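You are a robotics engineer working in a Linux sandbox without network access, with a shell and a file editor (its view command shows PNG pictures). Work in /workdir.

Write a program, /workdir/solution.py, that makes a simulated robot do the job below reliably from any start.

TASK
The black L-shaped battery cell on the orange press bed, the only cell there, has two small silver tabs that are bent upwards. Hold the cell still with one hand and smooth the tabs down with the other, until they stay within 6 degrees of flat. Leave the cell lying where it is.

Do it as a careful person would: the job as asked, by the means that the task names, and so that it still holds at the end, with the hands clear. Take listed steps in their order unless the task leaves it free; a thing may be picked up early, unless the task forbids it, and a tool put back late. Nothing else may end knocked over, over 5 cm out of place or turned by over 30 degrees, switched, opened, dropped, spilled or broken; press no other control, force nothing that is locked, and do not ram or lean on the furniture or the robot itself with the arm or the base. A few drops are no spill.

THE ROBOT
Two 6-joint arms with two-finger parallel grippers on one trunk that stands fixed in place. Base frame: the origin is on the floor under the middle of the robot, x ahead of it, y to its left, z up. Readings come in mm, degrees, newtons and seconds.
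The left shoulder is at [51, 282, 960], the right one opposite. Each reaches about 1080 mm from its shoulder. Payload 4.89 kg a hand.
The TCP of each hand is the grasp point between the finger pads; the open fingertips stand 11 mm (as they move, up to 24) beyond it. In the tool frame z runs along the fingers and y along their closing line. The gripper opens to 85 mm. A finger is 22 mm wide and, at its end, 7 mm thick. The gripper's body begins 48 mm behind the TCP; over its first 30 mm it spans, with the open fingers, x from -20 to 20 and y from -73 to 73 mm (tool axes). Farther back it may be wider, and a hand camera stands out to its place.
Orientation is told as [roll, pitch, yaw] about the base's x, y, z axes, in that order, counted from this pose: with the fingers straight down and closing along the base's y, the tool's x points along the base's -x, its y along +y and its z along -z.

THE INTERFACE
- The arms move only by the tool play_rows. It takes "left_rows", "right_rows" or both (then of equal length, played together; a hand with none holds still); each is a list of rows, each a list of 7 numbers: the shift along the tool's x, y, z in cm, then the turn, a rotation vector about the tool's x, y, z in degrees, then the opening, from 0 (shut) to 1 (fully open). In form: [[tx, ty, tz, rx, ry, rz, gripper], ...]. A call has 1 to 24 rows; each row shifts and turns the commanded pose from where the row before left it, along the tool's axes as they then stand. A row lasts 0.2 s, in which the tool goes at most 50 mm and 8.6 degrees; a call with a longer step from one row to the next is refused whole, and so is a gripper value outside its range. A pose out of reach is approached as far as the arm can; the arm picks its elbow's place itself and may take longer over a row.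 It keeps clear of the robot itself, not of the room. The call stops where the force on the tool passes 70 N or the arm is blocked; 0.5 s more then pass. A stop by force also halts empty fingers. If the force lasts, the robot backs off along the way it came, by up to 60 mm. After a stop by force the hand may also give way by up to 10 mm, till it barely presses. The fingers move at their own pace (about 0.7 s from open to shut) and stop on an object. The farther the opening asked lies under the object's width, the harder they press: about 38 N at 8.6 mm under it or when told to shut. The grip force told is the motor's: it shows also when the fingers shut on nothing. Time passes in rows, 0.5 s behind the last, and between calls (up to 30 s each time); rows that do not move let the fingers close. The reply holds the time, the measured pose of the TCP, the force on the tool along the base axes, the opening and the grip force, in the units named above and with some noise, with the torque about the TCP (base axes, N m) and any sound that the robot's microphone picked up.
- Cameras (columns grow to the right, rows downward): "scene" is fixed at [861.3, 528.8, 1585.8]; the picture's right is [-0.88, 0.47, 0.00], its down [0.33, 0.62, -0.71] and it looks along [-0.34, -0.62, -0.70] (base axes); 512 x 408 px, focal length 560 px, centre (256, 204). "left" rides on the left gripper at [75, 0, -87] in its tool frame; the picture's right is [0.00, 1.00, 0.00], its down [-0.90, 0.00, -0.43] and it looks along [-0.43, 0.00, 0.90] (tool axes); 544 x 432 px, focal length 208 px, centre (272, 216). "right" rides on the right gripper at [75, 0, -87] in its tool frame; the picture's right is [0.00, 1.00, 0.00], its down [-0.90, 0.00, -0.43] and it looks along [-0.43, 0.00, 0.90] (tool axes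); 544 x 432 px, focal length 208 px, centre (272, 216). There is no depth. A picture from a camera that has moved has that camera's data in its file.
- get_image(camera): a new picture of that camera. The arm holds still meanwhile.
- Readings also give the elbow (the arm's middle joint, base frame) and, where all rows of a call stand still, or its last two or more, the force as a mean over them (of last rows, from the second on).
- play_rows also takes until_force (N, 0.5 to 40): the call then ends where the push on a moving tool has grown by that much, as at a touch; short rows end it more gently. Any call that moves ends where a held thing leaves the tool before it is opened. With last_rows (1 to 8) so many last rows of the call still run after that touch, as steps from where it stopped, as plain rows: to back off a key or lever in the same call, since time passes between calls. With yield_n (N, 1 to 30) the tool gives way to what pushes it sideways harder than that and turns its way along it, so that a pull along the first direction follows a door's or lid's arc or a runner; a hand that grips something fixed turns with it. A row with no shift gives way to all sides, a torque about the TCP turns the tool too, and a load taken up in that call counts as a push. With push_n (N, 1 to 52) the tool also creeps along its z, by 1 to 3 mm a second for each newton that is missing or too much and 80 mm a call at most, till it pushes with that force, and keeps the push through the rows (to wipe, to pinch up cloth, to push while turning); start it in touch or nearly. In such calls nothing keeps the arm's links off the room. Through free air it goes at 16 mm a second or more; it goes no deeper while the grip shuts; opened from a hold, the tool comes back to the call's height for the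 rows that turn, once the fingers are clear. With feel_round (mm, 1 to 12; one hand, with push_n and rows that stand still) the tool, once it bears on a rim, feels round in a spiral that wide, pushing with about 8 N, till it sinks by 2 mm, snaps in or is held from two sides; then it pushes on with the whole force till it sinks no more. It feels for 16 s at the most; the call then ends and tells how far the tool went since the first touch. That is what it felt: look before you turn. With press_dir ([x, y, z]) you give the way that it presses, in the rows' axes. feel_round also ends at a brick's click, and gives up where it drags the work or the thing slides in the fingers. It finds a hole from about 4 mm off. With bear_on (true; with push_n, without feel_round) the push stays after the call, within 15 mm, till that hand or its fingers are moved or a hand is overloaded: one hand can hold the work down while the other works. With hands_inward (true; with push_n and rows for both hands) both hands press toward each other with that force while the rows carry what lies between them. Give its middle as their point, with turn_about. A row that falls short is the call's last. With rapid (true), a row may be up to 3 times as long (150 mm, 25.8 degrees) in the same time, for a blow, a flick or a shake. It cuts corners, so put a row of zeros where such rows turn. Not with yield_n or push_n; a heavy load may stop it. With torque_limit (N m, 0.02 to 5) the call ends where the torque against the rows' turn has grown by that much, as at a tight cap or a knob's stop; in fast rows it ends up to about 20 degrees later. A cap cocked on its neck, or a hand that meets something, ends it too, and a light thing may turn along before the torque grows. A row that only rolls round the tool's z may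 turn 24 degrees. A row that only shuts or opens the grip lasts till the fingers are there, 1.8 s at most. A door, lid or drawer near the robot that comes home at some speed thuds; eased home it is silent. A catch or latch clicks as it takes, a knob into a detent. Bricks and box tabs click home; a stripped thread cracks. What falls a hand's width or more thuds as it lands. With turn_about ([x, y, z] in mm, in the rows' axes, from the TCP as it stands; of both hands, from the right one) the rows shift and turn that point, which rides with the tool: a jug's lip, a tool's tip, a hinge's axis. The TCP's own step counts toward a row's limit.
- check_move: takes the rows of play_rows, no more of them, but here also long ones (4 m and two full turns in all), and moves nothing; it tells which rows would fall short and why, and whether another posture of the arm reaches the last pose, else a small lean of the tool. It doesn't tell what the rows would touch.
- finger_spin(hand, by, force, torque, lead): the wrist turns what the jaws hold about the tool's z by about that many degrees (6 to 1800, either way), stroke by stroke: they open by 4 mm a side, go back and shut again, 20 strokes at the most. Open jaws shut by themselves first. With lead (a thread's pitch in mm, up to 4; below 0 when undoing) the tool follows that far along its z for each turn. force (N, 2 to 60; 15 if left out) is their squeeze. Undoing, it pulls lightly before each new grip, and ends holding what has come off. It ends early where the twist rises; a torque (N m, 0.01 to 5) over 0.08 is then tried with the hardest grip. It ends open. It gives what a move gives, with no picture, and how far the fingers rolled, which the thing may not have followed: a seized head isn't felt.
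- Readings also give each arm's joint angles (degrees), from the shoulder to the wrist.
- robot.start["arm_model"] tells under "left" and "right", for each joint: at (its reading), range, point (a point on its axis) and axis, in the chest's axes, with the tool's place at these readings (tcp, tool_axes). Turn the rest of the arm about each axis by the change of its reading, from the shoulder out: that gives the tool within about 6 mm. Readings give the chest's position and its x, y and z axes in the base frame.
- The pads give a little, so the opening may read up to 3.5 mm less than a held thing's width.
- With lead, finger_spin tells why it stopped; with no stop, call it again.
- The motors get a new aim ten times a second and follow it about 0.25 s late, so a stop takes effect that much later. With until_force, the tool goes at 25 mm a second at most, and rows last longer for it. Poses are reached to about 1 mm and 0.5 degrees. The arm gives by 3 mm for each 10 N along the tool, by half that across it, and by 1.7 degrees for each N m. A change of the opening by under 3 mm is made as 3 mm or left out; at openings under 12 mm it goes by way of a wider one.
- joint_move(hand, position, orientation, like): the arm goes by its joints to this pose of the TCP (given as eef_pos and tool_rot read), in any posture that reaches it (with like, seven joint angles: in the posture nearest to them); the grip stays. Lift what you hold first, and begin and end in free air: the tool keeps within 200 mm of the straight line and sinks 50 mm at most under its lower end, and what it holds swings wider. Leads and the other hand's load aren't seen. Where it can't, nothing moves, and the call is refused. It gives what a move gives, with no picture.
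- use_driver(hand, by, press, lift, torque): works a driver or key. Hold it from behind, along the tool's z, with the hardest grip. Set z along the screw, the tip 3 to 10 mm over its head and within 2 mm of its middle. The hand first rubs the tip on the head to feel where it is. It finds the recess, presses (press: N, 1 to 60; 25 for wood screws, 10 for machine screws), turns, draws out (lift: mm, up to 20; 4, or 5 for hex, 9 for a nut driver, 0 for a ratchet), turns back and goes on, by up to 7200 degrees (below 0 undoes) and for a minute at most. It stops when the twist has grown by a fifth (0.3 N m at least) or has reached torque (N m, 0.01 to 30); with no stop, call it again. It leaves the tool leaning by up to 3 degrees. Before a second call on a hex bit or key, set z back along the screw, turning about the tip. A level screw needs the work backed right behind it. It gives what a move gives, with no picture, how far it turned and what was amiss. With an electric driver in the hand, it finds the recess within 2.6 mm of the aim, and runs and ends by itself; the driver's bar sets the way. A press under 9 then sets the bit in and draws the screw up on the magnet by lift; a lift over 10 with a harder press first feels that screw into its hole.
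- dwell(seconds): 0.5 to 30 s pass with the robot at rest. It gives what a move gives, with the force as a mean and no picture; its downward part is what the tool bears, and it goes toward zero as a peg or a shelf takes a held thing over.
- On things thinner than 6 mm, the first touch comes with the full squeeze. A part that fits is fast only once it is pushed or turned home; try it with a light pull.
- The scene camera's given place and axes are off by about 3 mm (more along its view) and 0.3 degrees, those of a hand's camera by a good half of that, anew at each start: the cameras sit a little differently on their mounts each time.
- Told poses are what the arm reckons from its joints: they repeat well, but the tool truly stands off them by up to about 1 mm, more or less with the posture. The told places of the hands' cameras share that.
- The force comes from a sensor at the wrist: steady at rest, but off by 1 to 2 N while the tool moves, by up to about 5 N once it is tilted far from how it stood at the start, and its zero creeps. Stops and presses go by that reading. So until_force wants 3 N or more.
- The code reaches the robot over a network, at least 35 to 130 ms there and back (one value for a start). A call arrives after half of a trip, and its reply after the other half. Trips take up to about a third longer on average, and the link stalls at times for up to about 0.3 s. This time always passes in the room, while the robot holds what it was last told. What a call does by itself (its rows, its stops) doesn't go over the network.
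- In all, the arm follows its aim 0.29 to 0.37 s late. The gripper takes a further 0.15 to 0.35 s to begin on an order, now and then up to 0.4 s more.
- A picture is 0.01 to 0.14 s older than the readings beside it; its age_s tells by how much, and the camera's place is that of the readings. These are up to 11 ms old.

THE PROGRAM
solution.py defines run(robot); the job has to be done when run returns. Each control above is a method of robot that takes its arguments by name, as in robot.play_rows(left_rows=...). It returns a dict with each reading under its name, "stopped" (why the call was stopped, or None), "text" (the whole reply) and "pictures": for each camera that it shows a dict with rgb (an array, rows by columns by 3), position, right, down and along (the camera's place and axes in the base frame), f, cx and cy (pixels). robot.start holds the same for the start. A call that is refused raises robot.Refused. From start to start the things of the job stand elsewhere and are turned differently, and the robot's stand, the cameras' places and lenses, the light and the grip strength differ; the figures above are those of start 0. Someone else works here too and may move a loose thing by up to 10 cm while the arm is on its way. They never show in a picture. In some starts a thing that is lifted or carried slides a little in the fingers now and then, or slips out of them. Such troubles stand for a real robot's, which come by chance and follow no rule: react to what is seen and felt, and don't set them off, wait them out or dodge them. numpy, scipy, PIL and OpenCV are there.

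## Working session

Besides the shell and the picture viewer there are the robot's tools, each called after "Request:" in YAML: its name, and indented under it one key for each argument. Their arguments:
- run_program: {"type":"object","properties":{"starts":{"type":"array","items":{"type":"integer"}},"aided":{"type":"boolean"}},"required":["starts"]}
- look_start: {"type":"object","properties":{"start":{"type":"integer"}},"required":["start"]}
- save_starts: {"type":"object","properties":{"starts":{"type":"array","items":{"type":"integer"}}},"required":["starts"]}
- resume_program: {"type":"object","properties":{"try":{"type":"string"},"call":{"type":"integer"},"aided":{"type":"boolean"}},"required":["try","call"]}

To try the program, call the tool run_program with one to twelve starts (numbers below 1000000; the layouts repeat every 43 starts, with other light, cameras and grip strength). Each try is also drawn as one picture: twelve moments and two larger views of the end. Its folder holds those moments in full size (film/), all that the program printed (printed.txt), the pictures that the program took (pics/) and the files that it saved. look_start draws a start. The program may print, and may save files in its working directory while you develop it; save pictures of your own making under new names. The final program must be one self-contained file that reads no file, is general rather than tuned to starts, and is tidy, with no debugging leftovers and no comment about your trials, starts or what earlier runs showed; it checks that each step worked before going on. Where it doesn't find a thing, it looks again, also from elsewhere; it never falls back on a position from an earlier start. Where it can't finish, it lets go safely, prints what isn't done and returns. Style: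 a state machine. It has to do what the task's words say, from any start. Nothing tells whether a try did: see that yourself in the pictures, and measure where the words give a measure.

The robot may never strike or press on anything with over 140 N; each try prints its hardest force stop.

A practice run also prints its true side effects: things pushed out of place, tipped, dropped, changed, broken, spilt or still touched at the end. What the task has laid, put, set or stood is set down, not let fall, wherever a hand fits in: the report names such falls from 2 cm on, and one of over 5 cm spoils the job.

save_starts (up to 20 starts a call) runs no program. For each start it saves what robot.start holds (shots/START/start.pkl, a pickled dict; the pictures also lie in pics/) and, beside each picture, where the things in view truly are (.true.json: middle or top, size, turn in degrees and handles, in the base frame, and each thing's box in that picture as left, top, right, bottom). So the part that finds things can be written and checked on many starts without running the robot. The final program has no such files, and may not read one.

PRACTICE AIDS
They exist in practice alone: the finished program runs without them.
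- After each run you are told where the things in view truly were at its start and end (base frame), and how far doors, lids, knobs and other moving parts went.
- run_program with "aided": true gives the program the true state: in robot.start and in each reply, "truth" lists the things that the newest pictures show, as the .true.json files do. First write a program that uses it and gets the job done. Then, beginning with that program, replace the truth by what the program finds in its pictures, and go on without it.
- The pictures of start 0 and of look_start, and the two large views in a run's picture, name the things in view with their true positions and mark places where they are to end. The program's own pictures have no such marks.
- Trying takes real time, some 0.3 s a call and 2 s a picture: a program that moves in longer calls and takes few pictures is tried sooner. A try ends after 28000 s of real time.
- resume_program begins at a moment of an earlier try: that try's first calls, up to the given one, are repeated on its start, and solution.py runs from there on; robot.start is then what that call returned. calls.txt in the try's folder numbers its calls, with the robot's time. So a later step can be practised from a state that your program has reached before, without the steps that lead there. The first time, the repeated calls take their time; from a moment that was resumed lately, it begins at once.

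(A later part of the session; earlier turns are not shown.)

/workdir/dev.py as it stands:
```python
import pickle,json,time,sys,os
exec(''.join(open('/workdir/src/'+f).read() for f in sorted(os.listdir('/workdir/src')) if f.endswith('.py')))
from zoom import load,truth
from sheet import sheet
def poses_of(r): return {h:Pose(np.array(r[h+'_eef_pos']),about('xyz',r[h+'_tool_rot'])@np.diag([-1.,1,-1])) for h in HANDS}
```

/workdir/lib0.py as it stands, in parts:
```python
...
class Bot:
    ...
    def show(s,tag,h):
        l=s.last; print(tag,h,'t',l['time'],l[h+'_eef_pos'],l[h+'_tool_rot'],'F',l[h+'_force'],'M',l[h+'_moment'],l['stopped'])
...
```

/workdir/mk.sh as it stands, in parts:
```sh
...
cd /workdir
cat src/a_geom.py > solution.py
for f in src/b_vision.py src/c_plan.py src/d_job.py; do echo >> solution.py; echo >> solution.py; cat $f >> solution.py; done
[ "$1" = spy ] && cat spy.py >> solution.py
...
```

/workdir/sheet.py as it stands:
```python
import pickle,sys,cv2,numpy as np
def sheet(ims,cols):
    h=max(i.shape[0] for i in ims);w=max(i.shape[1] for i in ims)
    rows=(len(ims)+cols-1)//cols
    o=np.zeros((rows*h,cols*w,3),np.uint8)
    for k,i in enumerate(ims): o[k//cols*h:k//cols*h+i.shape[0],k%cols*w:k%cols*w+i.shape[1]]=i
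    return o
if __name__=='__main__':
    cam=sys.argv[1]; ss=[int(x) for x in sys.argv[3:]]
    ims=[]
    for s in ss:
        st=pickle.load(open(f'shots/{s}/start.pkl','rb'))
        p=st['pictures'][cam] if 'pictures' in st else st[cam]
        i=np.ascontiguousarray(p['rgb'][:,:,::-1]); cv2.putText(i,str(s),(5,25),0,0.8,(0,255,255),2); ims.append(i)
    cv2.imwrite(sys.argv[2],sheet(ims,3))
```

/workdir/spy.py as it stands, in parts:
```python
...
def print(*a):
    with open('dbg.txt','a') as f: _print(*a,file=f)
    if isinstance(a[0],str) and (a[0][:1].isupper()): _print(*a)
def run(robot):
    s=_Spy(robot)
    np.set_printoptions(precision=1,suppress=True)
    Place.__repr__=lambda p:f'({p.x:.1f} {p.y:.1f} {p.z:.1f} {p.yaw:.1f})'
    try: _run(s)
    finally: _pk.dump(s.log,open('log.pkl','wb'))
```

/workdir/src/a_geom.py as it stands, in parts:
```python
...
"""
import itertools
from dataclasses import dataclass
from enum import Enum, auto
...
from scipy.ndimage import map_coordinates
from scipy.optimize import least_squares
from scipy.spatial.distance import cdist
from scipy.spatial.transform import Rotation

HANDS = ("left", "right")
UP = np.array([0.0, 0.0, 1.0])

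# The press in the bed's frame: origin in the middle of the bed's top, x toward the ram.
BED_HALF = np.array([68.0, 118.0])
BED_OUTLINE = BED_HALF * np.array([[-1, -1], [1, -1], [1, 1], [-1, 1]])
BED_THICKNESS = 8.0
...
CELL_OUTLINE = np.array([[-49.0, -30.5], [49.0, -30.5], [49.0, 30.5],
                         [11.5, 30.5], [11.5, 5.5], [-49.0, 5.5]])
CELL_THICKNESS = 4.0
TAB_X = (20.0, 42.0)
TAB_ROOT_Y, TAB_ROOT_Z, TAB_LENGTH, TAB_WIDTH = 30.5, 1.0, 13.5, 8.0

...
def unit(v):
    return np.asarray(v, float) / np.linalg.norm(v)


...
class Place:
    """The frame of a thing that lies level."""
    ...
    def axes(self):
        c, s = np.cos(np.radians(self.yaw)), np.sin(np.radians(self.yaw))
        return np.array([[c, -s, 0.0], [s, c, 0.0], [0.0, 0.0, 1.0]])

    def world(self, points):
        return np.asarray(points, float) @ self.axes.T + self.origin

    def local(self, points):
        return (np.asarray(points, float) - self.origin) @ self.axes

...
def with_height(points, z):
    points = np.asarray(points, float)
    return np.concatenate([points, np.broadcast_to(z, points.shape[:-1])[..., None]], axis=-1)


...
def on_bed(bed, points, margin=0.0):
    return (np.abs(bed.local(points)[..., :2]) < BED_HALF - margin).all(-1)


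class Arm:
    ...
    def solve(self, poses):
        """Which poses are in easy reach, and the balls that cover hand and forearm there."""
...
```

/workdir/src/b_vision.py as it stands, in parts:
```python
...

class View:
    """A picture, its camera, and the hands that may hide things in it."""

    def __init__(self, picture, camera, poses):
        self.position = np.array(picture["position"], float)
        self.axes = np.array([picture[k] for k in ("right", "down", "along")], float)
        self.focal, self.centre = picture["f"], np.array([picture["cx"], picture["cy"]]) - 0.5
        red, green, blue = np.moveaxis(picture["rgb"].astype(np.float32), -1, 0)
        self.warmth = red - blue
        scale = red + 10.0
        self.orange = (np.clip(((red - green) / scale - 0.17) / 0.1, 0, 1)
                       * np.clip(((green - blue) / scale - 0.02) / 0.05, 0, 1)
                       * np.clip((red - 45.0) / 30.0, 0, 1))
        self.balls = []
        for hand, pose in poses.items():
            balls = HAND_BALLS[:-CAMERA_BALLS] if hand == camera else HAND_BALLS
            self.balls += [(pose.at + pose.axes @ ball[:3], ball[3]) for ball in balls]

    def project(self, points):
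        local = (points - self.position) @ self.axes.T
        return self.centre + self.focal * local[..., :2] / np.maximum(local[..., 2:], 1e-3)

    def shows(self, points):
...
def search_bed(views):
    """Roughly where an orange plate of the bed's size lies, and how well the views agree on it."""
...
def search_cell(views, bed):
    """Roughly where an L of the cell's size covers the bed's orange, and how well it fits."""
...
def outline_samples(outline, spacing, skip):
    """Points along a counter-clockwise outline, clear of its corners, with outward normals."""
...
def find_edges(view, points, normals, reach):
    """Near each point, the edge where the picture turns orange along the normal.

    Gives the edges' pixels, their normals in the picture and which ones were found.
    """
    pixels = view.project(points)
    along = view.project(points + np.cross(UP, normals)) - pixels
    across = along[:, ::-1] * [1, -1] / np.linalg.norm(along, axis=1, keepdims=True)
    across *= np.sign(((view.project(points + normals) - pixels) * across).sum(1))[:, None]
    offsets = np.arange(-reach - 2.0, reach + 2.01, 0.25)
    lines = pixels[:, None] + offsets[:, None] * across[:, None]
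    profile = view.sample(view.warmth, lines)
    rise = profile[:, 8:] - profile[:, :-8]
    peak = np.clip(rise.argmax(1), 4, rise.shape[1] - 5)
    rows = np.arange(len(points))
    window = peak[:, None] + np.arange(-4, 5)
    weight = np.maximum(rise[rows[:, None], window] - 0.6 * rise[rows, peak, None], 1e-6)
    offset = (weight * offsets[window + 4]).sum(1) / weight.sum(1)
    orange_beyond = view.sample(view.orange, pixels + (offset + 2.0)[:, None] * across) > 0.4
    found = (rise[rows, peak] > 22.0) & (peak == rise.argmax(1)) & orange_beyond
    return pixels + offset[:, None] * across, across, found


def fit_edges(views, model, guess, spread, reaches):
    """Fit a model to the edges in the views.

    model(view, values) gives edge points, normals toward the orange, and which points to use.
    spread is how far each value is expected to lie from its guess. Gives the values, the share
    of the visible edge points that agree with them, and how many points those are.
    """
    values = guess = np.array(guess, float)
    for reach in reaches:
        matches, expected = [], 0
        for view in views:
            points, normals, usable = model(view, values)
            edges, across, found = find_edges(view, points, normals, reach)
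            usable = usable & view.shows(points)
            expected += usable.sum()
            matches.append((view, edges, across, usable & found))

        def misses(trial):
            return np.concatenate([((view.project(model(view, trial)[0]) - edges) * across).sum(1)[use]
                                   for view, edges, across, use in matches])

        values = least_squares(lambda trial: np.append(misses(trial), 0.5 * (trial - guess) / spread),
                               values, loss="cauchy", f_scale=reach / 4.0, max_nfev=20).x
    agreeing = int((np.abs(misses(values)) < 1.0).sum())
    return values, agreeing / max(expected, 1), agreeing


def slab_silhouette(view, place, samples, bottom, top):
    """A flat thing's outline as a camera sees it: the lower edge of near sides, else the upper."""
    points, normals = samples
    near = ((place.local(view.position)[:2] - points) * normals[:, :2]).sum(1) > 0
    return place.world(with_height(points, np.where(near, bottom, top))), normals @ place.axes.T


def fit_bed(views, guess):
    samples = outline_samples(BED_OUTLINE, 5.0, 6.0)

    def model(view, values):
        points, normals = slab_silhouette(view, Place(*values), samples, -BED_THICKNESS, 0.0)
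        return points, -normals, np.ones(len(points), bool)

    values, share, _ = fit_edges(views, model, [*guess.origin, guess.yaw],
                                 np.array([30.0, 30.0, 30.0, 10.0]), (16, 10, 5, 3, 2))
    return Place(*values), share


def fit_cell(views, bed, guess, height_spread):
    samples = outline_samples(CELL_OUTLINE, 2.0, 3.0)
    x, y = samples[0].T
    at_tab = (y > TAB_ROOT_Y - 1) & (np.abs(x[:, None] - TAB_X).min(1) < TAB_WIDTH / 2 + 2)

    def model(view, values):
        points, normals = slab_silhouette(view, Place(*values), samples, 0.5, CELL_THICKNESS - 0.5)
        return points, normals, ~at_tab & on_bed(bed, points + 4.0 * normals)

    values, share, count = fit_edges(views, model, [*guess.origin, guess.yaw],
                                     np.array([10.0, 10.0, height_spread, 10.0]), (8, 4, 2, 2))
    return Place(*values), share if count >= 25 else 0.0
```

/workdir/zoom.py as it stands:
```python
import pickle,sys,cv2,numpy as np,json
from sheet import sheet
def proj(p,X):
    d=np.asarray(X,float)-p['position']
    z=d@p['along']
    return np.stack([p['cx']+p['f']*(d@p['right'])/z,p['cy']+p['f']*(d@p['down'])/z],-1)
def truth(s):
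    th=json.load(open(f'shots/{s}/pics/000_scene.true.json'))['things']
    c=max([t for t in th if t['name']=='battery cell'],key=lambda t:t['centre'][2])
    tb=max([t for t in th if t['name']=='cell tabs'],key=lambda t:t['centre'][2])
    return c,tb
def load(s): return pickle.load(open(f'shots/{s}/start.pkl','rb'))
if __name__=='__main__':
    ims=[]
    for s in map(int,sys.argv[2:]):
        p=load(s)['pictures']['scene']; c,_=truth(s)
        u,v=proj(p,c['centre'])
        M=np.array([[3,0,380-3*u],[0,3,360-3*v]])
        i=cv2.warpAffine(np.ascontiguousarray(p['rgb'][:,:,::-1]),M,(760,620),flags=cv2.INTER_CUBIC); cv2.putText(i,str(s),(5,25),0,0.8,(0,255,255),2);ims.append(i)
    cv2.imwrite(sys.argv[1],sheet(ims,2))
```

```bash
cd /workdir; cat runs/015_start36/dbg.txt; for s in 5 7 20 28 29 32 38; do echo == $s; grep -v "^   T\|^press\|^The" runs/015_start$s/dbg.txt | python -c "
import sys,re
print(re.sub(r'(\d\.\d\d)\d+',r'\1',sys.stdin.read()).replace('\n',' | ')[:700])"; done
```

```text
bed (772.6 -0.4 874.5 -0.3) 3.0829225 0.5513784461152882
survey (773.8 -1.7 876.7 -0.3) 0.5288220551378446 (754.4 28.0 873.7 215.6) 0.66252565 0.6946778711484594
aim (756.2 27.5 872.9 215.7) 0.7892561983471075
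aim (756.3 28.9 873.8 215.4) 0.8027522935779816
   T ([755.0, 31.0, 877.0], -144.0, 18.0)
hold touch True 5.894477468288073 {'left': -0.8, 'right': 0.6} [-0.6, -0.9, 0.4]
   T ([755.0, 31.0, 877.0], -144.0, 18.0)
hold [ 30.9 -17.3   5.6] [-1.8, -0.6, 10.3]
aim (756.8 28.4 874.1 215.5) 0.7051282051282052
   T ([755.0, 38.0, 877.0], -145.0, 17.9)
hold [ 26.6 -23.9   5.5] [-0.8, -5.3, 12.3]
   T ([755.0, 39.0, 877.0], -144.0, 17.9)
touch True [42.8 37.2  6.7] 2.7 [1.3, 0.1, 1.2]
   T ([755.0, 39.0, 877.0], -144.0, 17.9)
press [42.4 37.3  6.7] [-2.1, 0.5, 4.6]
   T ([755.0, 39.0, 877.0], -144.0, 17.9)
stroke [42.2 39.9  6.2] [-0.1, 1.9, 4.5]
hold [ 26.4 -24.5   5.2] [-0.4, -4.9, 12.2]
   T ([755.0, 39.0, 877.0], -144.0, 2.8)
touch True [20.3 37.3  0.9] 0.7 [1.7, -0.3, 1.2]
   T ([755.0, 39.0, 877.0], -144.0, 2.5)
press [20.3 37.2  0.8] [1.4, 0.6, 4.3]
   T ([755.0, 39.0, 877.0], -144.0, 10.4)
stroke [19.5 41.2  1. ] [-0.4, 4.7, 4.6]
hold [ 26.4 -24.5   5.2] [-0.6, -4.7, 12.6]
The tabs are flat.
== 5
bed (579.0 -49.4 871.9 -0.1) 1.41 0.60 | survey (576.4 -48.9 872.7 -0.1) 0.52 (586.8 10.7 872.9 292.5) 0.72 0.60 | aim (584.7 10.4 874.7 293.0) 0.87 | aim (584.8 10.3 874.3 292.3) 0.68 | hold touch True 4.68 {'left': -0.6, 'right': -0.2} [1.9, -1.9, -0.1] | hold [-37.1 -19.2   4.5] [-0.1, -1.0, 12.4] | aim (584.1 10.0 874.5 292.2) 0.67 | touch True [20.2 39.8  2.6] 0.0 [0.9, -0.1, 0.9] | stroke [20.6 43.1  1.2] [-1.8, -1.8, 4.7] | hold [-37.1 -18.5   4.3] [-0.4, -1.2, 11.9] | 
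== 7
bed (774.7 0.0 871.6 -0.5) 3.97 0.84 | survey (775.4 1.2 872.1 -0.2) 0.67 (769.3 35.1 876.8 205.9) 0.68 0.50 | aim (769.2 38.5 872.6 206.2) 0.80 | aim (768.7 38.7 873.2 206.0) 0.77 | hold touch True 5.49 {'left': -0.9, 'right': -1.0} [0.7, 2.0, -0.4] | hold [  9.7 -18.6   5.3] [-2.4, 2.8, 11.0] | aim (768.7 39.1 873.0 205.9) 0.73 | touch True [42.2 36.1  3.9] -1.6 [1.0, -0.7, -0.7] | stroke [42.5 39.8  2.8] [-0.8, 1.6, 5.5] | hold [  9.8 -18.2   5.5] [-2.8, 2.8, 12.7] | touch True [20.4 35.5  3.7] -1.0 [1.1, -1.0, -0.4] | stroke [20.2 41.9  2.9] [0.2, 1.0, 2.3] | hold [  9.8 -18.2   5.5] [-2.7, 2.8, 12.5] | 
== 20
bed (425.8 -99.9 873.3 0.1) 3.79 0.54 | survey (429.3 -96.5 869.9 -0.0) 0.62 (398.2 -24.7 874.6 152.9) 0.58 0.75 | aim (398.6 -24.3 873.0 152.9) 0.88 | aim (399.1 -24.2 872.6 152.5) 0.82 | hold touch True 5.44 {'left': -0.7, 'right': -1.3} [-0.8, 1.0, 0.1] | hold [ 30.5 -18.    5.3] [-2.2, 1.8, 12.3] | aim (399.3 -23.9 872.6 152.0) 0.85 | touch True [42.6 35.5  3.6] -1.2 [0.4, 4.3, -0.5] | stroke [42.6 42.2  3. ] [0.2, 6.1, 3.2] | hold [ 30.5 -17.3   5.3] [-2.0, 1.7, 11.6] | touch True [20.  35.8  3.7] -1.0 [0.7, 3.8, -0.6] | stroke [19.7 42.4  3.1] [1.8, 5.5, 2.9] | hold [ 30.5 -17.3   5.3] [-2.0, 1.5, 12.3] | 
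== 28
bed (722.8 0.3 874.3 0.0) 3.83 0.71 | survey (722.8 -0.8 875.2 -0.1) 0.66 (726.5 80.4 871.6 329.8) 0.75 0.79 | aim (726.1 78.0 873.2 329.5) 0.66 | aim (725.8 77.2 874.1 329.6) 0.67 | hold touch True 5.25 {'left': 1.4, 'right': 2.5} [-1.1, 0.5, 3.6] | hold [ 31.6 -17.3   5.1] [-2.6, 0.5, 11.5] | aim (725.7 77.2 874.1 329.6) 0.65 | touch True [19.8 38.3  3. ] 1.3 [-1.2, -0.7, 1.9] | stroke [19.7 41.7  2.6] [-1.3, -1.6, 3.3] | hold [ 31.8 -17.3   5.1] [-2.7, 0.7, 11.5] | 
== 29
bed (922.2 -201.9 878.5 0.3) 2.70 0.81 | survey (925.5 -200.7 876.6 -0.0) 0.41 (904.0 -143.2 874.4 150.1) 0.68 0.67 | aim (901.8 -141.6 873.3 150.5) 0.7 | aim (901.3 -140.9 873.4 150.7) 0.68 | hold touch True 5.32 {'left': -0.5, 'right': -0.9} [0.3, -0.1, 0.9] | hold [ 30.7 -18.8   5.1] [-1.2, 0.8, 12.8] | aim (901.1 -140.5 873.5 151.0) 0.72 | touch True [42.1 36.1  2.7] -1.0 [1.0, -2.0, -0.4] | stroke [41.8 42.5  2.2] [1.2, 0.0, 2.9] | hold [ 30.2 -18.6   5. ] [-0.7, 0.8, 11.4] | touch True [20.1 35.5  2.6] -1.0 [0.7, -2.3, -1.0] | stroke [20.6 41.9  2.3] [1.4, 0.0, 4.4] | hold [ 30.2 -18.6   5. ] [-1.1, 0.6, 11.6] | 
== 32
bed (473.3 -53.3 876.7 0.0) 2.96 0.53 | survey (471.3 -49.3 879.0 -0.0) 0.47 (440.2 18.5 876.2 87.8) 0.70 0.63 | aim (440.4 18.6 876.4 88.7) 0.97 | aim (440.7 18.4 876.0 88.7) 0.85 | hold touch True 2.43 {'left': -0.2, 'right': 1.3} [0.4, -0.8, 1.5] | hold [-14.5 -18.2   2.2] [-1.4, -1.6, 10.5] | aim (440.9 18.4 875.8 88.4) 0.82 | touch True [20.2 35.6  0.5] 0.1 [-0.8, -0.1, 0.6] | stroke [19.8 41.  -0.2] [0.9, 1.1, 3.8] | hold [-14.4 -18.1   2.4] [-1.5, -1.9, 13.1] | touch True [41.8 36.4  0.5] -0.5 [-1.2, -0.5, 0.3] | stroke [41.8 43.4 -1.4] [-1.1, -0.4, 0.5] | hold [-14.4 -18.    2.4] [-1.3, -2.1, 12.9] | 
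== 38
bed (825.5 0.1 875.3 -0.2) 3.75 0.78 | survey (825.3 -1.7 874.1 -0.1) 0.57 (817.3 58.5 871.6 319.6) 0.77 0.79 | aim (820.8 54.4 871.2 319.3) 0.71 | aim (818.8 54.8 871.8 319.4) 0.59 | hold touch True 7.46 {'left': -2.0, 'right': -0.3} [-0.6, 1.7, 0.5] | hold [ 31.4 -18.4   7.2] [-5.1, 0.6, 11.7] | aim (819.0 54.9 871.7 319.4) 0.6 | touch True [19.8 37.2  4.6] -1.3 [-1.9, -0.4, -0.9] | stroke [20.7 41.9  3.6] [-4.9, -3.1, 3.5] | hold [ 31.5 -18.5   7.4] [-4.6, 0.8, 11.5] | touch True [41.5 37.3  4.6] -1.9 [-3.8, -0.1, -0.7] | stroke [42.2 41.7  3.4] [-5.2, -2.4, 3.9] | hold [ 31.5 -18.5   7.4] [-4.2, 0.9, 11.5] | 
```

```bash
cd /workdir; python - <<'E'
v=open('src/b_vision.py').read()
a=v.index('def fit_edges'); 
v=v[:a]+'''def slab_silhouette(view, place, samples, bottom, top):
    """A flat thing's outline as a camera sees it: the lower edge of near sides, else the upper."""
    points, normals = samples
    near = ((place.local(view.position)[:2] - points) * normals[:, :2]).sum(1) > 0
    return place.world(with_height(points, np.where(near, bottom, top))), normals @ place.axes.T


BED_SAMPLES = outline_samples(BED_OUTLINE, 5.0, 6.0)
CELL_SAMPLES = outline_samples(CELL_OUTLINE, 2.0, 3.0)
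CLEAR_OF_TABS = ((CELL_SAMPLES[0][:, 1] < TAB_ROOT_Y - 1.0)
                 | (np.abs(CELL_SAMPLES[0][:, :1] - TAB_X).min(1) > TAB_WIDTH / 2 + 2.0))


def bed_edges(view, scene):
    points, normals = slab_silhouette(view, scene.bed, BED_SAMPLES, -BED_THICKNESS, 0.0)
    return points, -normals, np.ones(len(points), bool)


def cell_edges(view, scene):
    points, normals = slab_silhouette(view, scene.cell, CELL_SAMPLES, *CELL_RIM)
    return points, normals, CLEAR_OF_TABS & on_bed(scene.bed, points + 4.0 * normals)


@dataclass(frozen=True)
class Scene:
    """The places of bed and cell, and how far each camera sits off its told mount."""
    values: np.ndarray

    @staticmethod
    def around(bed):
        return Scene(np.concatenate([bed.origin, [bed.yaw], np.zeros(3 + 6 * len(CAMERAS))]))

    def with_cell(self, cell):
        return Scene(np.concatenate([self.values[:4], [cell.x, cell.y, cell.yaw], self.values[7:]]))

    @property
    def bed(self):
        return Place(*self.values[:4])

    @property
    def cell(self):
        return Place(*self.values[[4, 5, 2, 6]])

    def corrected(self, view):
        return view.remounted(self.values[7:].reshape(-1, 6)[CAMERAS.index(view.camera)])


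SCENE_SPREAD = np.array([30.0, 30.0, 30.0, 10.0, 20.0, 20.0, 10.0]
                        + 2 * [1.7, 1.7, 1.7, 0.2, 0.2, 0.2] + [3.0, 3.0, 6.0, 0.3, 0.3, 0.3])
EDGE_NOISE = 1.5


def fit_scene(scene, sightings, reaches):
    """Fit the scene to sightings, each a view and the edges that it should show.

    Gives the scene and, for each sighting, how many edge points agree with it and how many are in view.
    """
    values = scene.values
    expected = np.concatenate([values[:7], np.zeros(len(values) - 7)])
    for reach in reaches:
        matches = []
        for view, edges in sightings:
            view = Scene(values).corrected(view)
            points, normals, usable = edges(view, Scene(values))
            pixels, across, found = find_edges(view, points, normals, reach)
            usable = usable & view.shows(points)
            matches.append((pixels, across, usable & found, usable.sum()))

        def misses(trial):
            views = [trial.corrected(view) for view, _ in sightings]
            return [((view.project(edges(view, trial)[0]) - pixels) * across).sum(1)[use]
                    for view, (_, edges), (pixels, across, use, _) in zip(views, sightings, matches)]

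        miss = np.concatenate(misses(Scene(values)))
        slopes = np.array([np.concatenate(misses(Scene(values + nudge))) - miss
                           for nudge in 1e-4 * np.eye(len(values))]) / 1e-4
        change = np.zeros(len(values))
        for _ in range(8):
            weighted = slopes / (1.0 + ((miss + change @ slopes) * 4.0 / reach) ** 2) / EDGE_NOISE ** 2
            change = -np.linalg.solve(weighted @ slopes.T + np.diag(SCENE_SPREAD ** -2),
                                      weighted @ miss + (values - expected) / SCENE_SPREAD ** 2)
        values = values + change
    counts = [((np.abs(miss) < 1.0).sum(), match[3]) for miss, match in zip(misses(Scene(values)), matches)]
    return Scene(values), np.array(counts)
'''
v=v.replace('''        self.position = np.array(picture["position"], float)
''','''        self.camera, self.position = camera, np.array(picture["position"], float)
''')
v=v.replace('''    def project(self, points):''','''    def remounted(self, error):
        """This view with its camera shifted along and turned about its own axes."""
        view = copy.copy(self)
        view.position = self.position + error[:3] @ self.axes
        view.axes = Rotation.from_rotvec(-error[3:], degrees=True).as_matrix() @ self.axes
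        return view

    def project(self, points):''')
open('src/b_vision.py','w').write(v)
g=open('src/a_geom.py').read()
g=g.replace("import itertools\n","import copy\nimport itertools\n").replace('HANDS = ("left", "right")\n','HANDS = ("left", "right")\nCAMERAS = (*HANDS, "scene")\n').replace("CELL_THICKNESS = 4.0\n","CELL_THICKNESS = 4.0\nCELL_RIM = (0.5, 3.5)  # the heights of its outline's lower and upper edge\n")
g=g.replace("from scipy.optimize import least_squares\nfrom scipy.spatial.distance import cdist\n","")
open('src/a_geom.py','w').write(g)
E
cat > f1.py <<'E'
from dev import *
import glob
B=pickle.load(open('beds.pkl','rb'))
def groups(d):
    L=pickle.load(open(d+'/log.pkl','rb')); G=[]; prev=None
    for e in L:
        if e[0]=='pic':
            if prev!='pic': G.append([])
            G[-1].append((View(e[2],e[1],poses_of(e[3])),e[4],e[2]))
        prev=e[0]
    return G
np.set_printoptions(precision=1,suppress=True,linewidth=200)
if __name__=='__main__':
  for d in sorted(glob.glob('runs/01[45]_*')):
    s=int(d.split('start')[1]); G=groups(d); bt=np.array([*B[s%43],875,0]); t=time.time()
    V=[g[0] for g in G[0]]; old=[(v,bed_edges) for v in V]
    b,_=search_bed(V); sc,n=fit_scene(Scene.around(b),old,(16,10,5,3,2)); out=[f'{s} {sc.values[:4]-bt}']
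    for k,g in enumerate(G[1:5]):
        V=[x[0] for x in g]; old+=[(v,bed_edges) for v in V]
        if k==0:
            sc,n=fit_scene(sc,old,(8,4,2)); c,score=search_cell([sc.corrected(v) for v in V],sc.bed); sc=sc.with_cell(c)
        sc,n=fit_scene(sc,old+[(v,cell_edges) for v in V],(6,3,2,2))
        tr=g[0][1]; c=sc.cell; e=np.array([c.x-tr[0][0],c.y-tr[0][1],c.z-875,(c.yaw-tr[1]+180)%360-180]); m=n[-len(V):].sum(0)
        out.append(f'{e} {m[0]}/{m[1]}')
    print(*out,'bed',sc.values[:4]-bt,'%.0fs'%(time.time()-t),sep=' | ')
E
OMP_NUM_THREADS=1 python f1.py
```

```text
0 [ 0.2 -2.3  0.8  0. ] | [ 0.1 -0.2 -0.9  0.1] 332/381 | [-0.7 -1.  -0.6  0. ] 187/237 | [-0.3 -1.1 -0.4 -0. ] 145/205 | [-0.1 -0.8 -0.4 -0.2] 120/181 | bed | [-0.5 -2.  -0.4 -0.1] | 1s
20 [ 2.2 -0.1 -3.7  0. ] | [-0.1  1.  -3.  -0. ] 272/283 | [ 0.2  0.3 -2.8  0.2] 160/174 | [ 0.5  0.4 -3.  -0. ] 137/155 | [ 0.5  0.6 -2.9 -0.1] 125/136 | bed | [ 0.9 -0.8 -2.9 -0. ] | 2s
28 [ 1.6  1.8 -0.9 -0.1] | [ 2.4  0.1 -1.9  0.6] 379/402 | [ 1.2  0.2 -2.4  0.5] 203/268 | [ 1.6 -0.2 -2.1  0.4] 232/268 | [ 1.5 -0.3 -1.9  0.2] 200/242 | bed | [ 1.6 -0.6 -1.9  0. ] | 2s
29 [-1.5 -1.1  1.2 -0.1] | [ 2.4 -0.2 -3.3  0.1] 294/328 | [ 2.1 -0.4 -1.4 -0.1] 202/234 | [ 1.8 -0.3 -1.6  0.2] 179/205 | [ 1.6 -0.4 -1.6  0.1] 164/188 | bed | [ 2.3 -1.  -1.6 -0.1] | 2s
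32 [-0.2  0.5 -1.2  0. ] | [-0.1  1.1  0.   0.6] 208/221 | [-0.3 -0.5 -1.8  0.4] 209/212 | [-0.1 -0.7 -2.   0.2] 193/204 | [ 0.2 -0.8 -2.1 -0.1] 141/172 | bed | [ 0.1 -1.1 -2.1  0.1] | 2s
36 [-2.5 -1.5 -0.5 -0.3] | [ 0.4 -1.1 -1.5 -0.2] 329/354 | [ 0.7 -2.6 -0.1  0.2] 209/234 | [ 1.1 -1.6  0.  -0.4] 198/210 | [ 1.2 -1.6  0.2 -0.5] 133/143 | bed | [ 1.3 -1.6  0.2 -0.2] | 2s
38 [-1.   1.6 -0.3 -0.2] | [ 2.2  0.3 -2.5  0.6] 365/402 | [ 2.7 -0.5 -0.6  0.3] 238/268 | [ 2.  -0.4 -0.5  0.3] 236/267 | [ 1.9 -0.1 -0.4  0.3] 173/223 | bed | [ 2.1 -1.1 -0.4 -0.1] | 1s
5 [ 3.1  0.  -4.2 -0.1] | [ 2.2  0.3 -3.9  0.4] 266/302 | [ 1.   1.4 -1.6  0.4] 268/268 | [ 0.9  1.1 -1.6  0.5] 194/215 | [ 0.6  0.9 -1.6  0.2] 158/180 | bed | [ 0.8  0.3 -1.6  0. ] | 1s
7 [ 0.3 -1.6 -3.2 -0.4] | [ 1.  -0.5 -4.8  0.3] 387/402 | [ 0.6 -0.6 -2.  -0.2] 181/205 | [ 0.4 -0.2 -1.9 -0.2] 172/180 | [ 0.5 -0.2 -2.  -0.3] 159/170 | bed | [ 0.5 -0.6 -2.  -0.2] | 2s
```

```bash
cd /workdir; cat > f2.py <<'E'
from f1 import *
import dev
from scipy.optimize import least_squares
from scipy.sparse import lil_matrix
runs=[]
for d in sorted(glob.glob('runs/01[45]_*')):
    s=int(d.split('start')[1]); G=groups(d); bt=np.array([*B[s%43],875,0]); tr=G[1][0][1]
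    sc=Scene.around(Place(*bt)).with_cell(Place(*tr[0][:2],875,tr[1]))
    S=[(x[0],bed_edges) for g in G[:4] for x in g]+[(x[0],cell_edges) for g in G[1:4] for x in g]
    sc,n=fit_scene(sc,S,(8,4,2,2)); M=[]
    for v,ed in S:
        w=sc.corrected(v); p,nn,u=ed(w,sc); px,ac,f=find_edges(w,p,nn,2); M.append((v,ed,px,ac,u&f&w.shows(p)))
    runs.append((sc,M,bt,tr))
def edge_id(samples,outline):
    p,n=samples; ids=np.zeros(len(p),int)
    for k,(a,b) in enumerate(zip(outline,np.roll(outline,-1,0))):
        al=unit(b-a); nn=np.array([al[1],-al[0]]); ids[(np.abs((p-a)@nn)<1e-6)&(n[:,:2]@nn>0.9)]=k
    return ids
bi,ci=edge_id(BED_SAMPLES,BED_OUTLINE),edge_id(CELL_SAMPLES,CELL_OUTLINE)
def res_run(g,val,run):
    sc=Scene(val); out=[]
    for v,ed,px,ac,use in run[1]:
        w=sc.corrected(v)
        if ed is bed_edges:
            p,_=slab_silhouette(w,sc.bed,(BED_SAMPLES[0]+g[:4][bi,None]*BED_SAMPLES[1][:,:2],BED_SAMPLES[1]),-g[4],0); b=g[13]
        else:
            p,_=slab_silhouette(w,sc.cell,(CELL_SAMPLES[0]+g[5:11][ci,None]*CELL_SAMPLES[1][:,:2],CELL_SAMPLES[1]),g[11],g[12]); b=g[14]
        m=(((w.project(p)-px)*ac).sum(1)+b)[use]; out.append(np.sign(m)*np.sqrt(0.25*np.log1p(m*m/0.25))/1.0)
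    t=np.concatenate([run[2],run[3][0][:2],[val[6]+(run[3][1]-val[6]+180)%360-180],np.zeros(18)])
    out.append((val-t)/np.concatenate([[.6,.6,.6,.1,.7,.7,.4],SCENE_SPREAD[7:]]))
    return np.concatenate(out)
g=np.array([0,0,0,0,8,0,0,0,0,0,0,.5,3.5,0,0.]); vals=[r[0].values.copy() for r in runs]
for it in range(8):
    H=np.zeros((15+25*len(runs),)*2); gr=np.zeros(len(H)); tot=0
    for k,r in enumerate(runs):
        x=np.concatenate([g,vals[k]]); f=lambda x:res_run(x[:15],x[15:],r); r0=f(x); J=np.array([f(x+d)-r0 for d in 1e-4*np.eye(40)])/1e-4
        idx=np.r_[0:15,15+25*k:40+25*k]; H[np.ix_(idx,idx)]+=J@J.T; gr[idx]+=J@r0; tot+=r0@r0
    dx=-0.7*np.linalg.solve(H+1e-3*np.eye(len(H)),gr); g=g+dx[:15]; vals=[v+dx[15+25*k:40+25*k] for k,v in enumerate(vals)]
np.set_printoptions(precision=2)
print(tot,'bed sides(-y,+x,+y,-x)',g[:4],'thick',g[4],'cell',g[5:11],'rim',g[11:13],'px bias',g[13:])
print(np.array(vals)[:,7:].std(0), np.array(vals)[:,7:].mean(0))
E
OMP_NUM_THREADS=1 python f2.py
```

```text
1186.170267501141 bed sides(-y,+x,+y,-x) [-0.87  0.07 -1.51 -0.86] thick 7.936352303861148 cell [-0.48 -0.06  0.22  0.22  0.16 -0.29] rim [0.19 2.97] px bias [-0.1  -0.35]
[0.69 1.04 3.13 0.12 0.12 0.1  0.59 0.76 1.59 0.1  0.09 0.07 1.15 0.98 2.09 0.1  0.13 0.17] [ 0.16 -0.14  0.65  0.12  0.03 -0.02 -0.71  1.35  0.42  0.03  0.    0.06  0.12  0.95  0.97  0.   -0.02 -0.01]
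```

```bash
cd /workdir; python - <<'E'
g=open('src/a_geom.py').read()
g=g.replace("BED_HALF = np.array([68.0, 118.0])","BED_HALF = np.array([67.5, 117.0])").replace("CELL_RIM = (0.5, 3.5)","CELL_RIM = (0.2, 3.0)")
open('src/a_geom.py','w').write(g)
v=open('src/b_vision.py').read()
v=v.replace("offset = (weight * offsets[window + 4]).sum(1) / weight.sum(1)","offset = (weight * offsets[window + 4]).sum(1) / weight.sum(1) + ORANGE_BLEED")
v=v.replace("class View:","ORANGE_BLEED = 0.25  # pixels by which the bright orange spreads over its edges\n\n\nclass View:")
v=v.replace("2 * [1.7, 1.7, 1.7, 0.2, 0.2, 0.2] + [3.0, 3.0, 6.0, 0.3, 0.3, 0.3]","2 * [1.0, 1.0, 2.0, 0.12, 0.12, 0.12] + [2.0, 2.0, 4.0, 0.2, 0.2, 0.2]")
open('src/b_vision.py','w').write(v)
E
sed -i 's/g=np.array(\[0,0,0,0,8,0,0,0,0,0,0,.5,3.5,0,0.\])/g=np.array([0,0,0,0,8,0,0,0,0,0,0,.2,3,0,0.])/' f2.py
OMP_NUM_THREADS=1 python f1.py; OMP_NUM_THREADS=1 python f2.py
python - <<'E'
import sys; sys.path.insert(0,'/workdir')
from f1 import *
ims=[]
for d in sorted(glob.glob('runs/01[45]_*')):
    G=groups(d); v,tr,p=G[-1][0]; c=Place(*tr[0][:2],875,tr[1]); u=v.project(c.world([31,36,1]))
    M=np.array([[4,0,200-4*u[0]],[0,4,150-4*u[1]]]); i=cv2.warpAffine(np.ascontiguousarray(p['rgb'][:,:,::-1]),M,(400,300),flags=cv2.INTER_CUBIC)
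    cv2.putText(i,d[-7:]+f' {tr[2]} {(c.local(v.position)-[31,36,0]).round()}',(5,20),0,0.5,(0,255,255),1); ims.append(i)
cv2.imwrite('v/a.png',sheet(ims,3))
E
```

```text
0 [ 0.8 -2.1  0.6  0.1] | [-0.6 -1.1  0.7  0. ] 324/372 | [-0.3 -1.1 -0.3 -0.1] 188/234 | [-0.3 -1.3 -0.2 -0.2] 142/205 | [-0.  -1.2 -0.4 -0.2] 124/183 | bed | [-0.6 -1.4 -0.4 -0.1] | 1s
20 [ 1.7  0.1 -2.6  0.1] | [-0.5  0.3 -1.5 -0.2] 278/281 | [ 0.1  0.  -1.9 -0.1] 170/173 | [ 0.4  0.2 -2.1 -0.2] 136/152 | [ 0.3  0.2 -2.1 -0.1] 124/135 | bed | [-0.  -0.3 -2.1  0. ] | 1s
28 [ 0.9  1.8 -0.2 -0.1] | [ 1.5  0.3 -0.6  0.5] 385/402 | [ 1.1  0.3 -0.9  0.5] 254/268 | [ 1.2 -0.4 -0.7  0.5] 233/268 | [ 1.2 -0.4 -0.8  0.3] 191/240 | bed | [ 1.2 -0.1 -0.8  0.1] | 1s
29 [-0.9 -1.3  1.7 -0.1] | [ 1.7 -0.8 -1.   0. ] 304/328 | [ 1.7 -0.2 -0.5 -0. ] 212/234 | [ 1.6  0.  -0.5 -0. ] 182/203 | [ 1.6  0.  -0.6  0. ] 164/187 | bed | [ 1.7 -0.2 -0.6 -0.1] | 1s
32 [-1.3  0.4  0.3  0. ] | [-0.8  0.   0.5  0.1] 209/222 | [-0.  -0.8 -0.7  0.1] 211/212 | [-0.1 -0.8 -1.2  0.1] 194/202 | [-0.  -0.7 -1.3 -0. ] 158/171 | bed | [-0.  -0.9 -1.3  0.1] | 1s
36 [-2.7 -1.7  0.3 -0.3] | [-0.2 -1.6 -0.5 -0.3] 334/351 | [ 0.9 -2.4 -0.  -0. ] 233/234 | [ 1.2 -1.7 -0.2 -0.3] 208/211 | [ 1.3 -1.7 -0.2 -0.2] 140/144 | bed | [ 1.  -1.8 -0.2 -0.1] | 1s
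38 [-0.6  1.1 -0.1 -0.2] | [ 1.6  0.2 -1.7  0.5] 397/402 | [ 2.1 -0.6 -0.7  0.4] 265/268 | [ 1.5 -0.8 -0.7  0.3] 256/266 | [ 1.6 -0.7 -0.9  0.4] 207/229 | bed | [ 1.8 -0.7 -0.9 -0.1] | 1s
5 [ 2.5  0.2 -3.4 -0.1] | [ 1.1  0.2 -2.   0.1] 268/301 | [ 0.4  0.9 -1.   0.3] 268/268 | [ 0.5  0.5 -1.   0.3] 193/215 | [ 0.3  0.5 -1.   0.2] 158/177 | bed | [ 0.4  0.5 -1.  -0. ] | 1s
7 [-0.2 -1.2 -2.7 -0.4] | [ 0.2 -0.4 -3.  -0.1] 391/402 | [ 0.4 -0.8 -1.6  0. ] 201/204 | [ 0.2 -0.3 -1.5  0. ] 176/180 | [ 0.2 -0.2 -1.7  0. ] 167/172 | bed | [ 0.2 -0.7 -1.7 -0.2] | 1s
1245.8378296465885 bed sides(-y,+x,+y,-x) [ 0.12  0.59 -0.55 -0.35] thick 7.969661192687842 cell [-0.52 -0.06  0.26  0.22  0.2  -0.27] rim [0.15 2.97] px bias [ 0.14 -0.1 ]
[0.68 0.98 3.18 0.11 0.11 0.08 0.56 0.74 1.61 0.08 0.08 0.05 1.05 0.7  1.91 0.09 0.13 0.14] [ 0.21 -0.25  0.66  0.1   0.03 -0.01 -0.67  1.19  0.38  0.01 -0.    0.05  0.04  0.62  0.68 -0.02 -0.01 -0.01]
```

View /workdir/v/a.png

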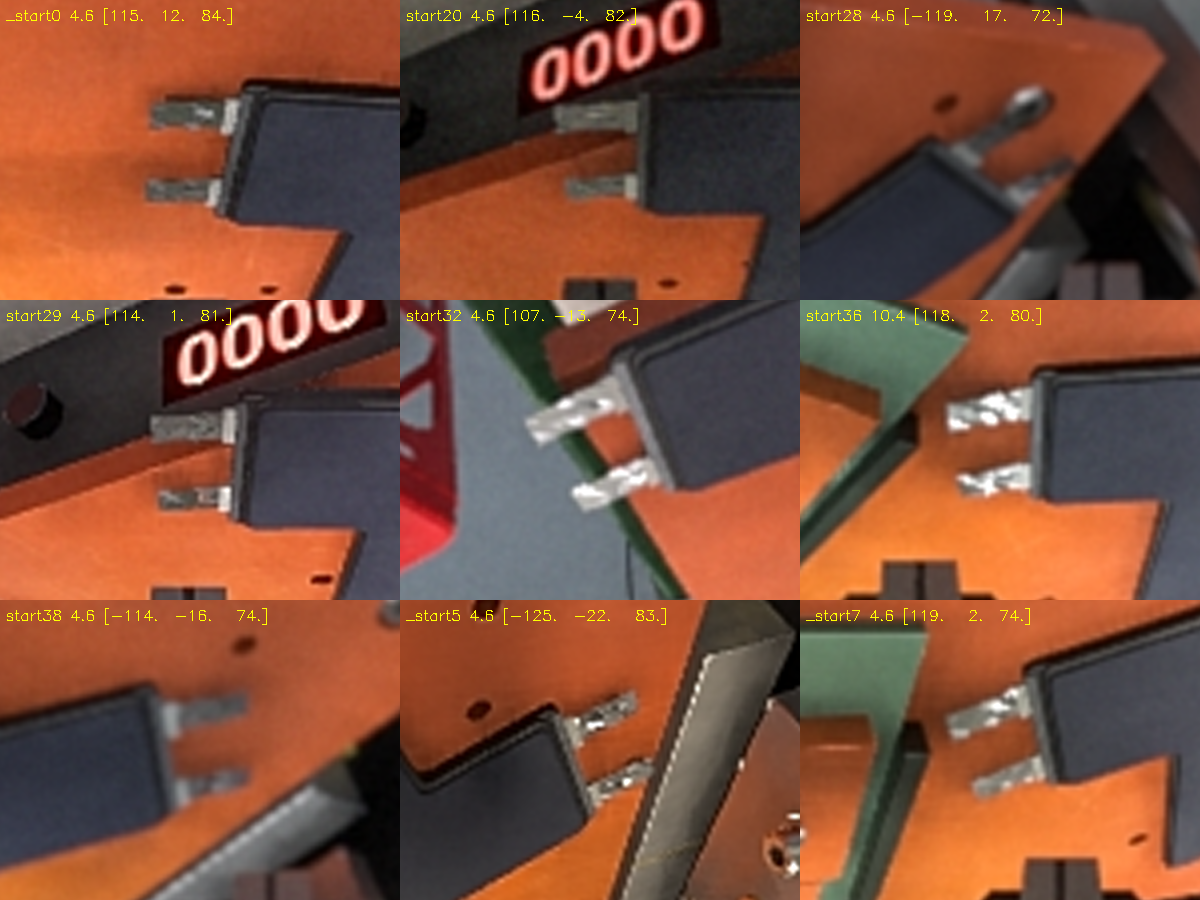

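```bash
cd /workdir; cat > f3.py <<'E'
from f1 import *
def cases(pat='runs/01[45]_*'):
  out=[]
  for d in sorted(glob.glob(pat)):
    s=int(d.split('start')[1]); G=groups(d); bt=np.array([*B[s%43],875,0])
    S=[(x[0],bed_edges) for g in G[:3] for x in g]
    sc,n=fit_scene(Scene.around(Place(*bt)),S,(8,4,2))
    for k,g in enumerate(G[2:]):
      for v,tr,p in g:
        if v.camera=='scene' or tr is None: continue
        c=Place(*tr[0][:2],875,tr[1]); r=c.local(v.position)-[31,36,0]
        skew=208*abs(r[0])/np.linalg.norm(r)/np.hypot(r[0],r[2])
        if skew<0.85 or (len(g)>1 and k>1): continue
        s2,n=fit_scene(sc.with_cell(c),S+[(v,bed_edges),(v,cell_edges)],(6,3,2,2))
        out.append((d[5:],s2.corrected(v),s2.cell,tr[2],p,skew,n[-1],len(g)==1))
  return out
if __name__=='__main__':
  C=cases(); ss=np.array([4,6,8,10,12.]); R={}
  for d,v,c,a,p,skew,n,insp in C:
    rows=[]
    for x in TAB_X:
      for side in(-1,1):
        P=c.world([[x+side*4,TAB_ROOT_Y+s*np.cos(np.radians(a)),1+s*np.sin(np.radians(a))] for s in ss]); N=np.tile(c.axes[:,0]*side,(5,1))
        px,ac,f=find_edges(v,P,N,2); m=((px-v.project(P))*ac).sum(1); m[~(f&v.shows(P))]=np.nan; rows.append(m)
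        near=np.sign(c.local(v.position)[0]-31)*side
        R.setdefault((a>12,x,side,near),[]).append(m)
    print(d,a,round(skew,2),n,insp)
  np.set_printoptions(precision=2)
  for k in sorted(R): print(k,np.nanmean(R[k],0),np.nanstd(R[k],0),np.isfinite(R[k]).sum(0))
E
OMP_NUM_THREADS=1 python f3.py 2>/dev/null | sed 's/np.float64//g;s/np.//g'
```

```text
014_start0 4.6 1.18 [107 122] True
015_start20 4.6 1.2 [98 99] True
015_start28 18.0 1.2 [127 134] False
015_start28 4.6 1.27 [128 134] True
015_start29 4.6 1.21 [115 117] True
015_start32 18.0 0.9 [100 106] False
015_start32 4.6 1.31 [103 106] True
015_start36 10.4 1.21 [ 85 117] True
015_start38 18.0 1.26 [130 132] False
015_start38 4.6 1.28 [111 134] True
015_start5 18.0 1.0 [133 134] False
015_start5 18.0 1.02 [61 81] False
015_start5 4.6 1.14 [131 134] True
015_start7 4.6 1.26 [110 134] True
(False, 20.0, -1, (-1.0)) [ 0.17  0.19  0.23  0.22 -0.13] [0.21 0.22 0.23 0.16 0.15] [6 6 5 5 5]
(False, 20.0, -1, (1.0)) [-0.78 -0.72 -0.89 -0.56  0.18] [0.08 0.18 0.28 0.44 1.08] [3 3 3 3 3]
(False, 20.0, 1, (-1.0)) [0.26 0.22 0.41 0.13 0.09] [0.11 0.17 0.08 0.21 0.31] [3 3 3 3 3]
(False, 20.0, 1, (1.0)) [ 0.38  0.47 -0.14 -0.08  0.25] [0.51 0.79 0.37 0.26 0.38] [6 6 5 5 5]
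(False, 42.0, -1, (-1.0)) [0.53 0.64 0.37 0.36 0.53] [0.18 0.25 0.11 0.27 0.2 ] [6 6 5 5 5]
(False, 42.0, -1, (1.0)) [-0.09 -0.26 -0.04  0.03 -0.31] [0.13 0.12 0.3  0.5  0.24] [3 3 3 3 3]
(False, 42.0, 1, (-1.0)) [ 0.4   0.09  0.13 -0.02 -0.49] [0.21 0.14 0.14 0.11 0.05] [3 3 3 3 2]
(False, 42.0, 1, (1.0)) [-0.28 -0.14 -0.39 -0.43 -0.02] [0.47 0.47 0.26 0.33 1.14] [4 3 3 3 4]
(True, 20.0, -1, (-1.0)) [0.13 0.43 0.38 0.38 0.13] [0. 0. 0. 0. 0.] [1 1 1 1 1]
(True, 20.0, -1, (1.0)) [-0.16 -0.12 -0.74 -0.85 -0.22] [0.24 0.41 0.44 0.14 0.  ] [4 3 2 2 1]
(True, 20.0, 1, (-1.0)) [0.42 0.24 0.51 0.41 0.13] [0.17 0.19 0.49 0.31 0.21] [4 4 3 3 2]
(True, 20.0, 1, (1.0)) [ 0.28 -0.07 -0.05 -0.44 -0.43] [0. 0. 0. 0. 0.] [1 1 1 1 1]
(True, 42.0, -1, (-1.0)) [0.88 0.82 0.67 0.42 0.65] [0. 0. 0. 0. 0.] [1 1 1 1 1]
(True, 42.0, -1, (1.0)) [0.55 0.83 0.59 0.39 0.19] [0.46 0.72 0.64 0.53 0.12] [4 4 3 3 3]
(True, 42.0, 1, (-1.0)) [ 0.39  0.19  0.29 -0.23 -0.86] [0.12 0.27 0.05 0.   0.  ] [3 3 2 1 1]
(True, 42.0, 1, (1.0)) [-0.88 -0.55 -1.24 -1.13 -0.94] [0. 0. 0. 0. 0.] [1 1 1 1 1]
```

```bash
cd /workdir; cat > f4.py <<'E'
from f3 import *
C=cases(); ss=np.arange(1.5,14.1,1.0); off=np.arange(-9,9.01,.25)
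ims=[]; R={}
for d,v,c,a,p,skew,n,insp in C:
    row=[]
    for x in TAB_X:
        S=np.arange(-3,17,.125); O=np.arange(-9,9,.125)
        P=c.world(np.stack([x+O[:,None]+0*S,TAB_ROOT_Y+S*np.cos(np.radians(a))+0*O[:,None],1+np.maximum(S,0)*np.sin(np.radians(a))+0*O[:,None]],-1))
        px=v.project(P).astype(np.float32); im=cv2.remap(np.ascontiguousarray(p['rgb'][:,:,::-1]),px[...,0],px[...,1],cv2.INTER_CUBIC)
        for o in(-4,4): im[int((o+9)*8),::6]=(0,255,0)
        im[::6,24]=(0,255,0); im[::6,24+108]=(0,255,0)
        cv2.putText(im,f'{d[-2:]} {a} {"+" if c.local(v.position)[0]>31 else "-"}',(2,12),0,0.45,(0,255,255),1); row.append(im)
    ims.append(np.vstack(row))
cv2.imwrite('v/a.png',sheet(ims,7))
E
OMP_NUM_THREADS=1 python f4.py
```

```text
(no output)
```

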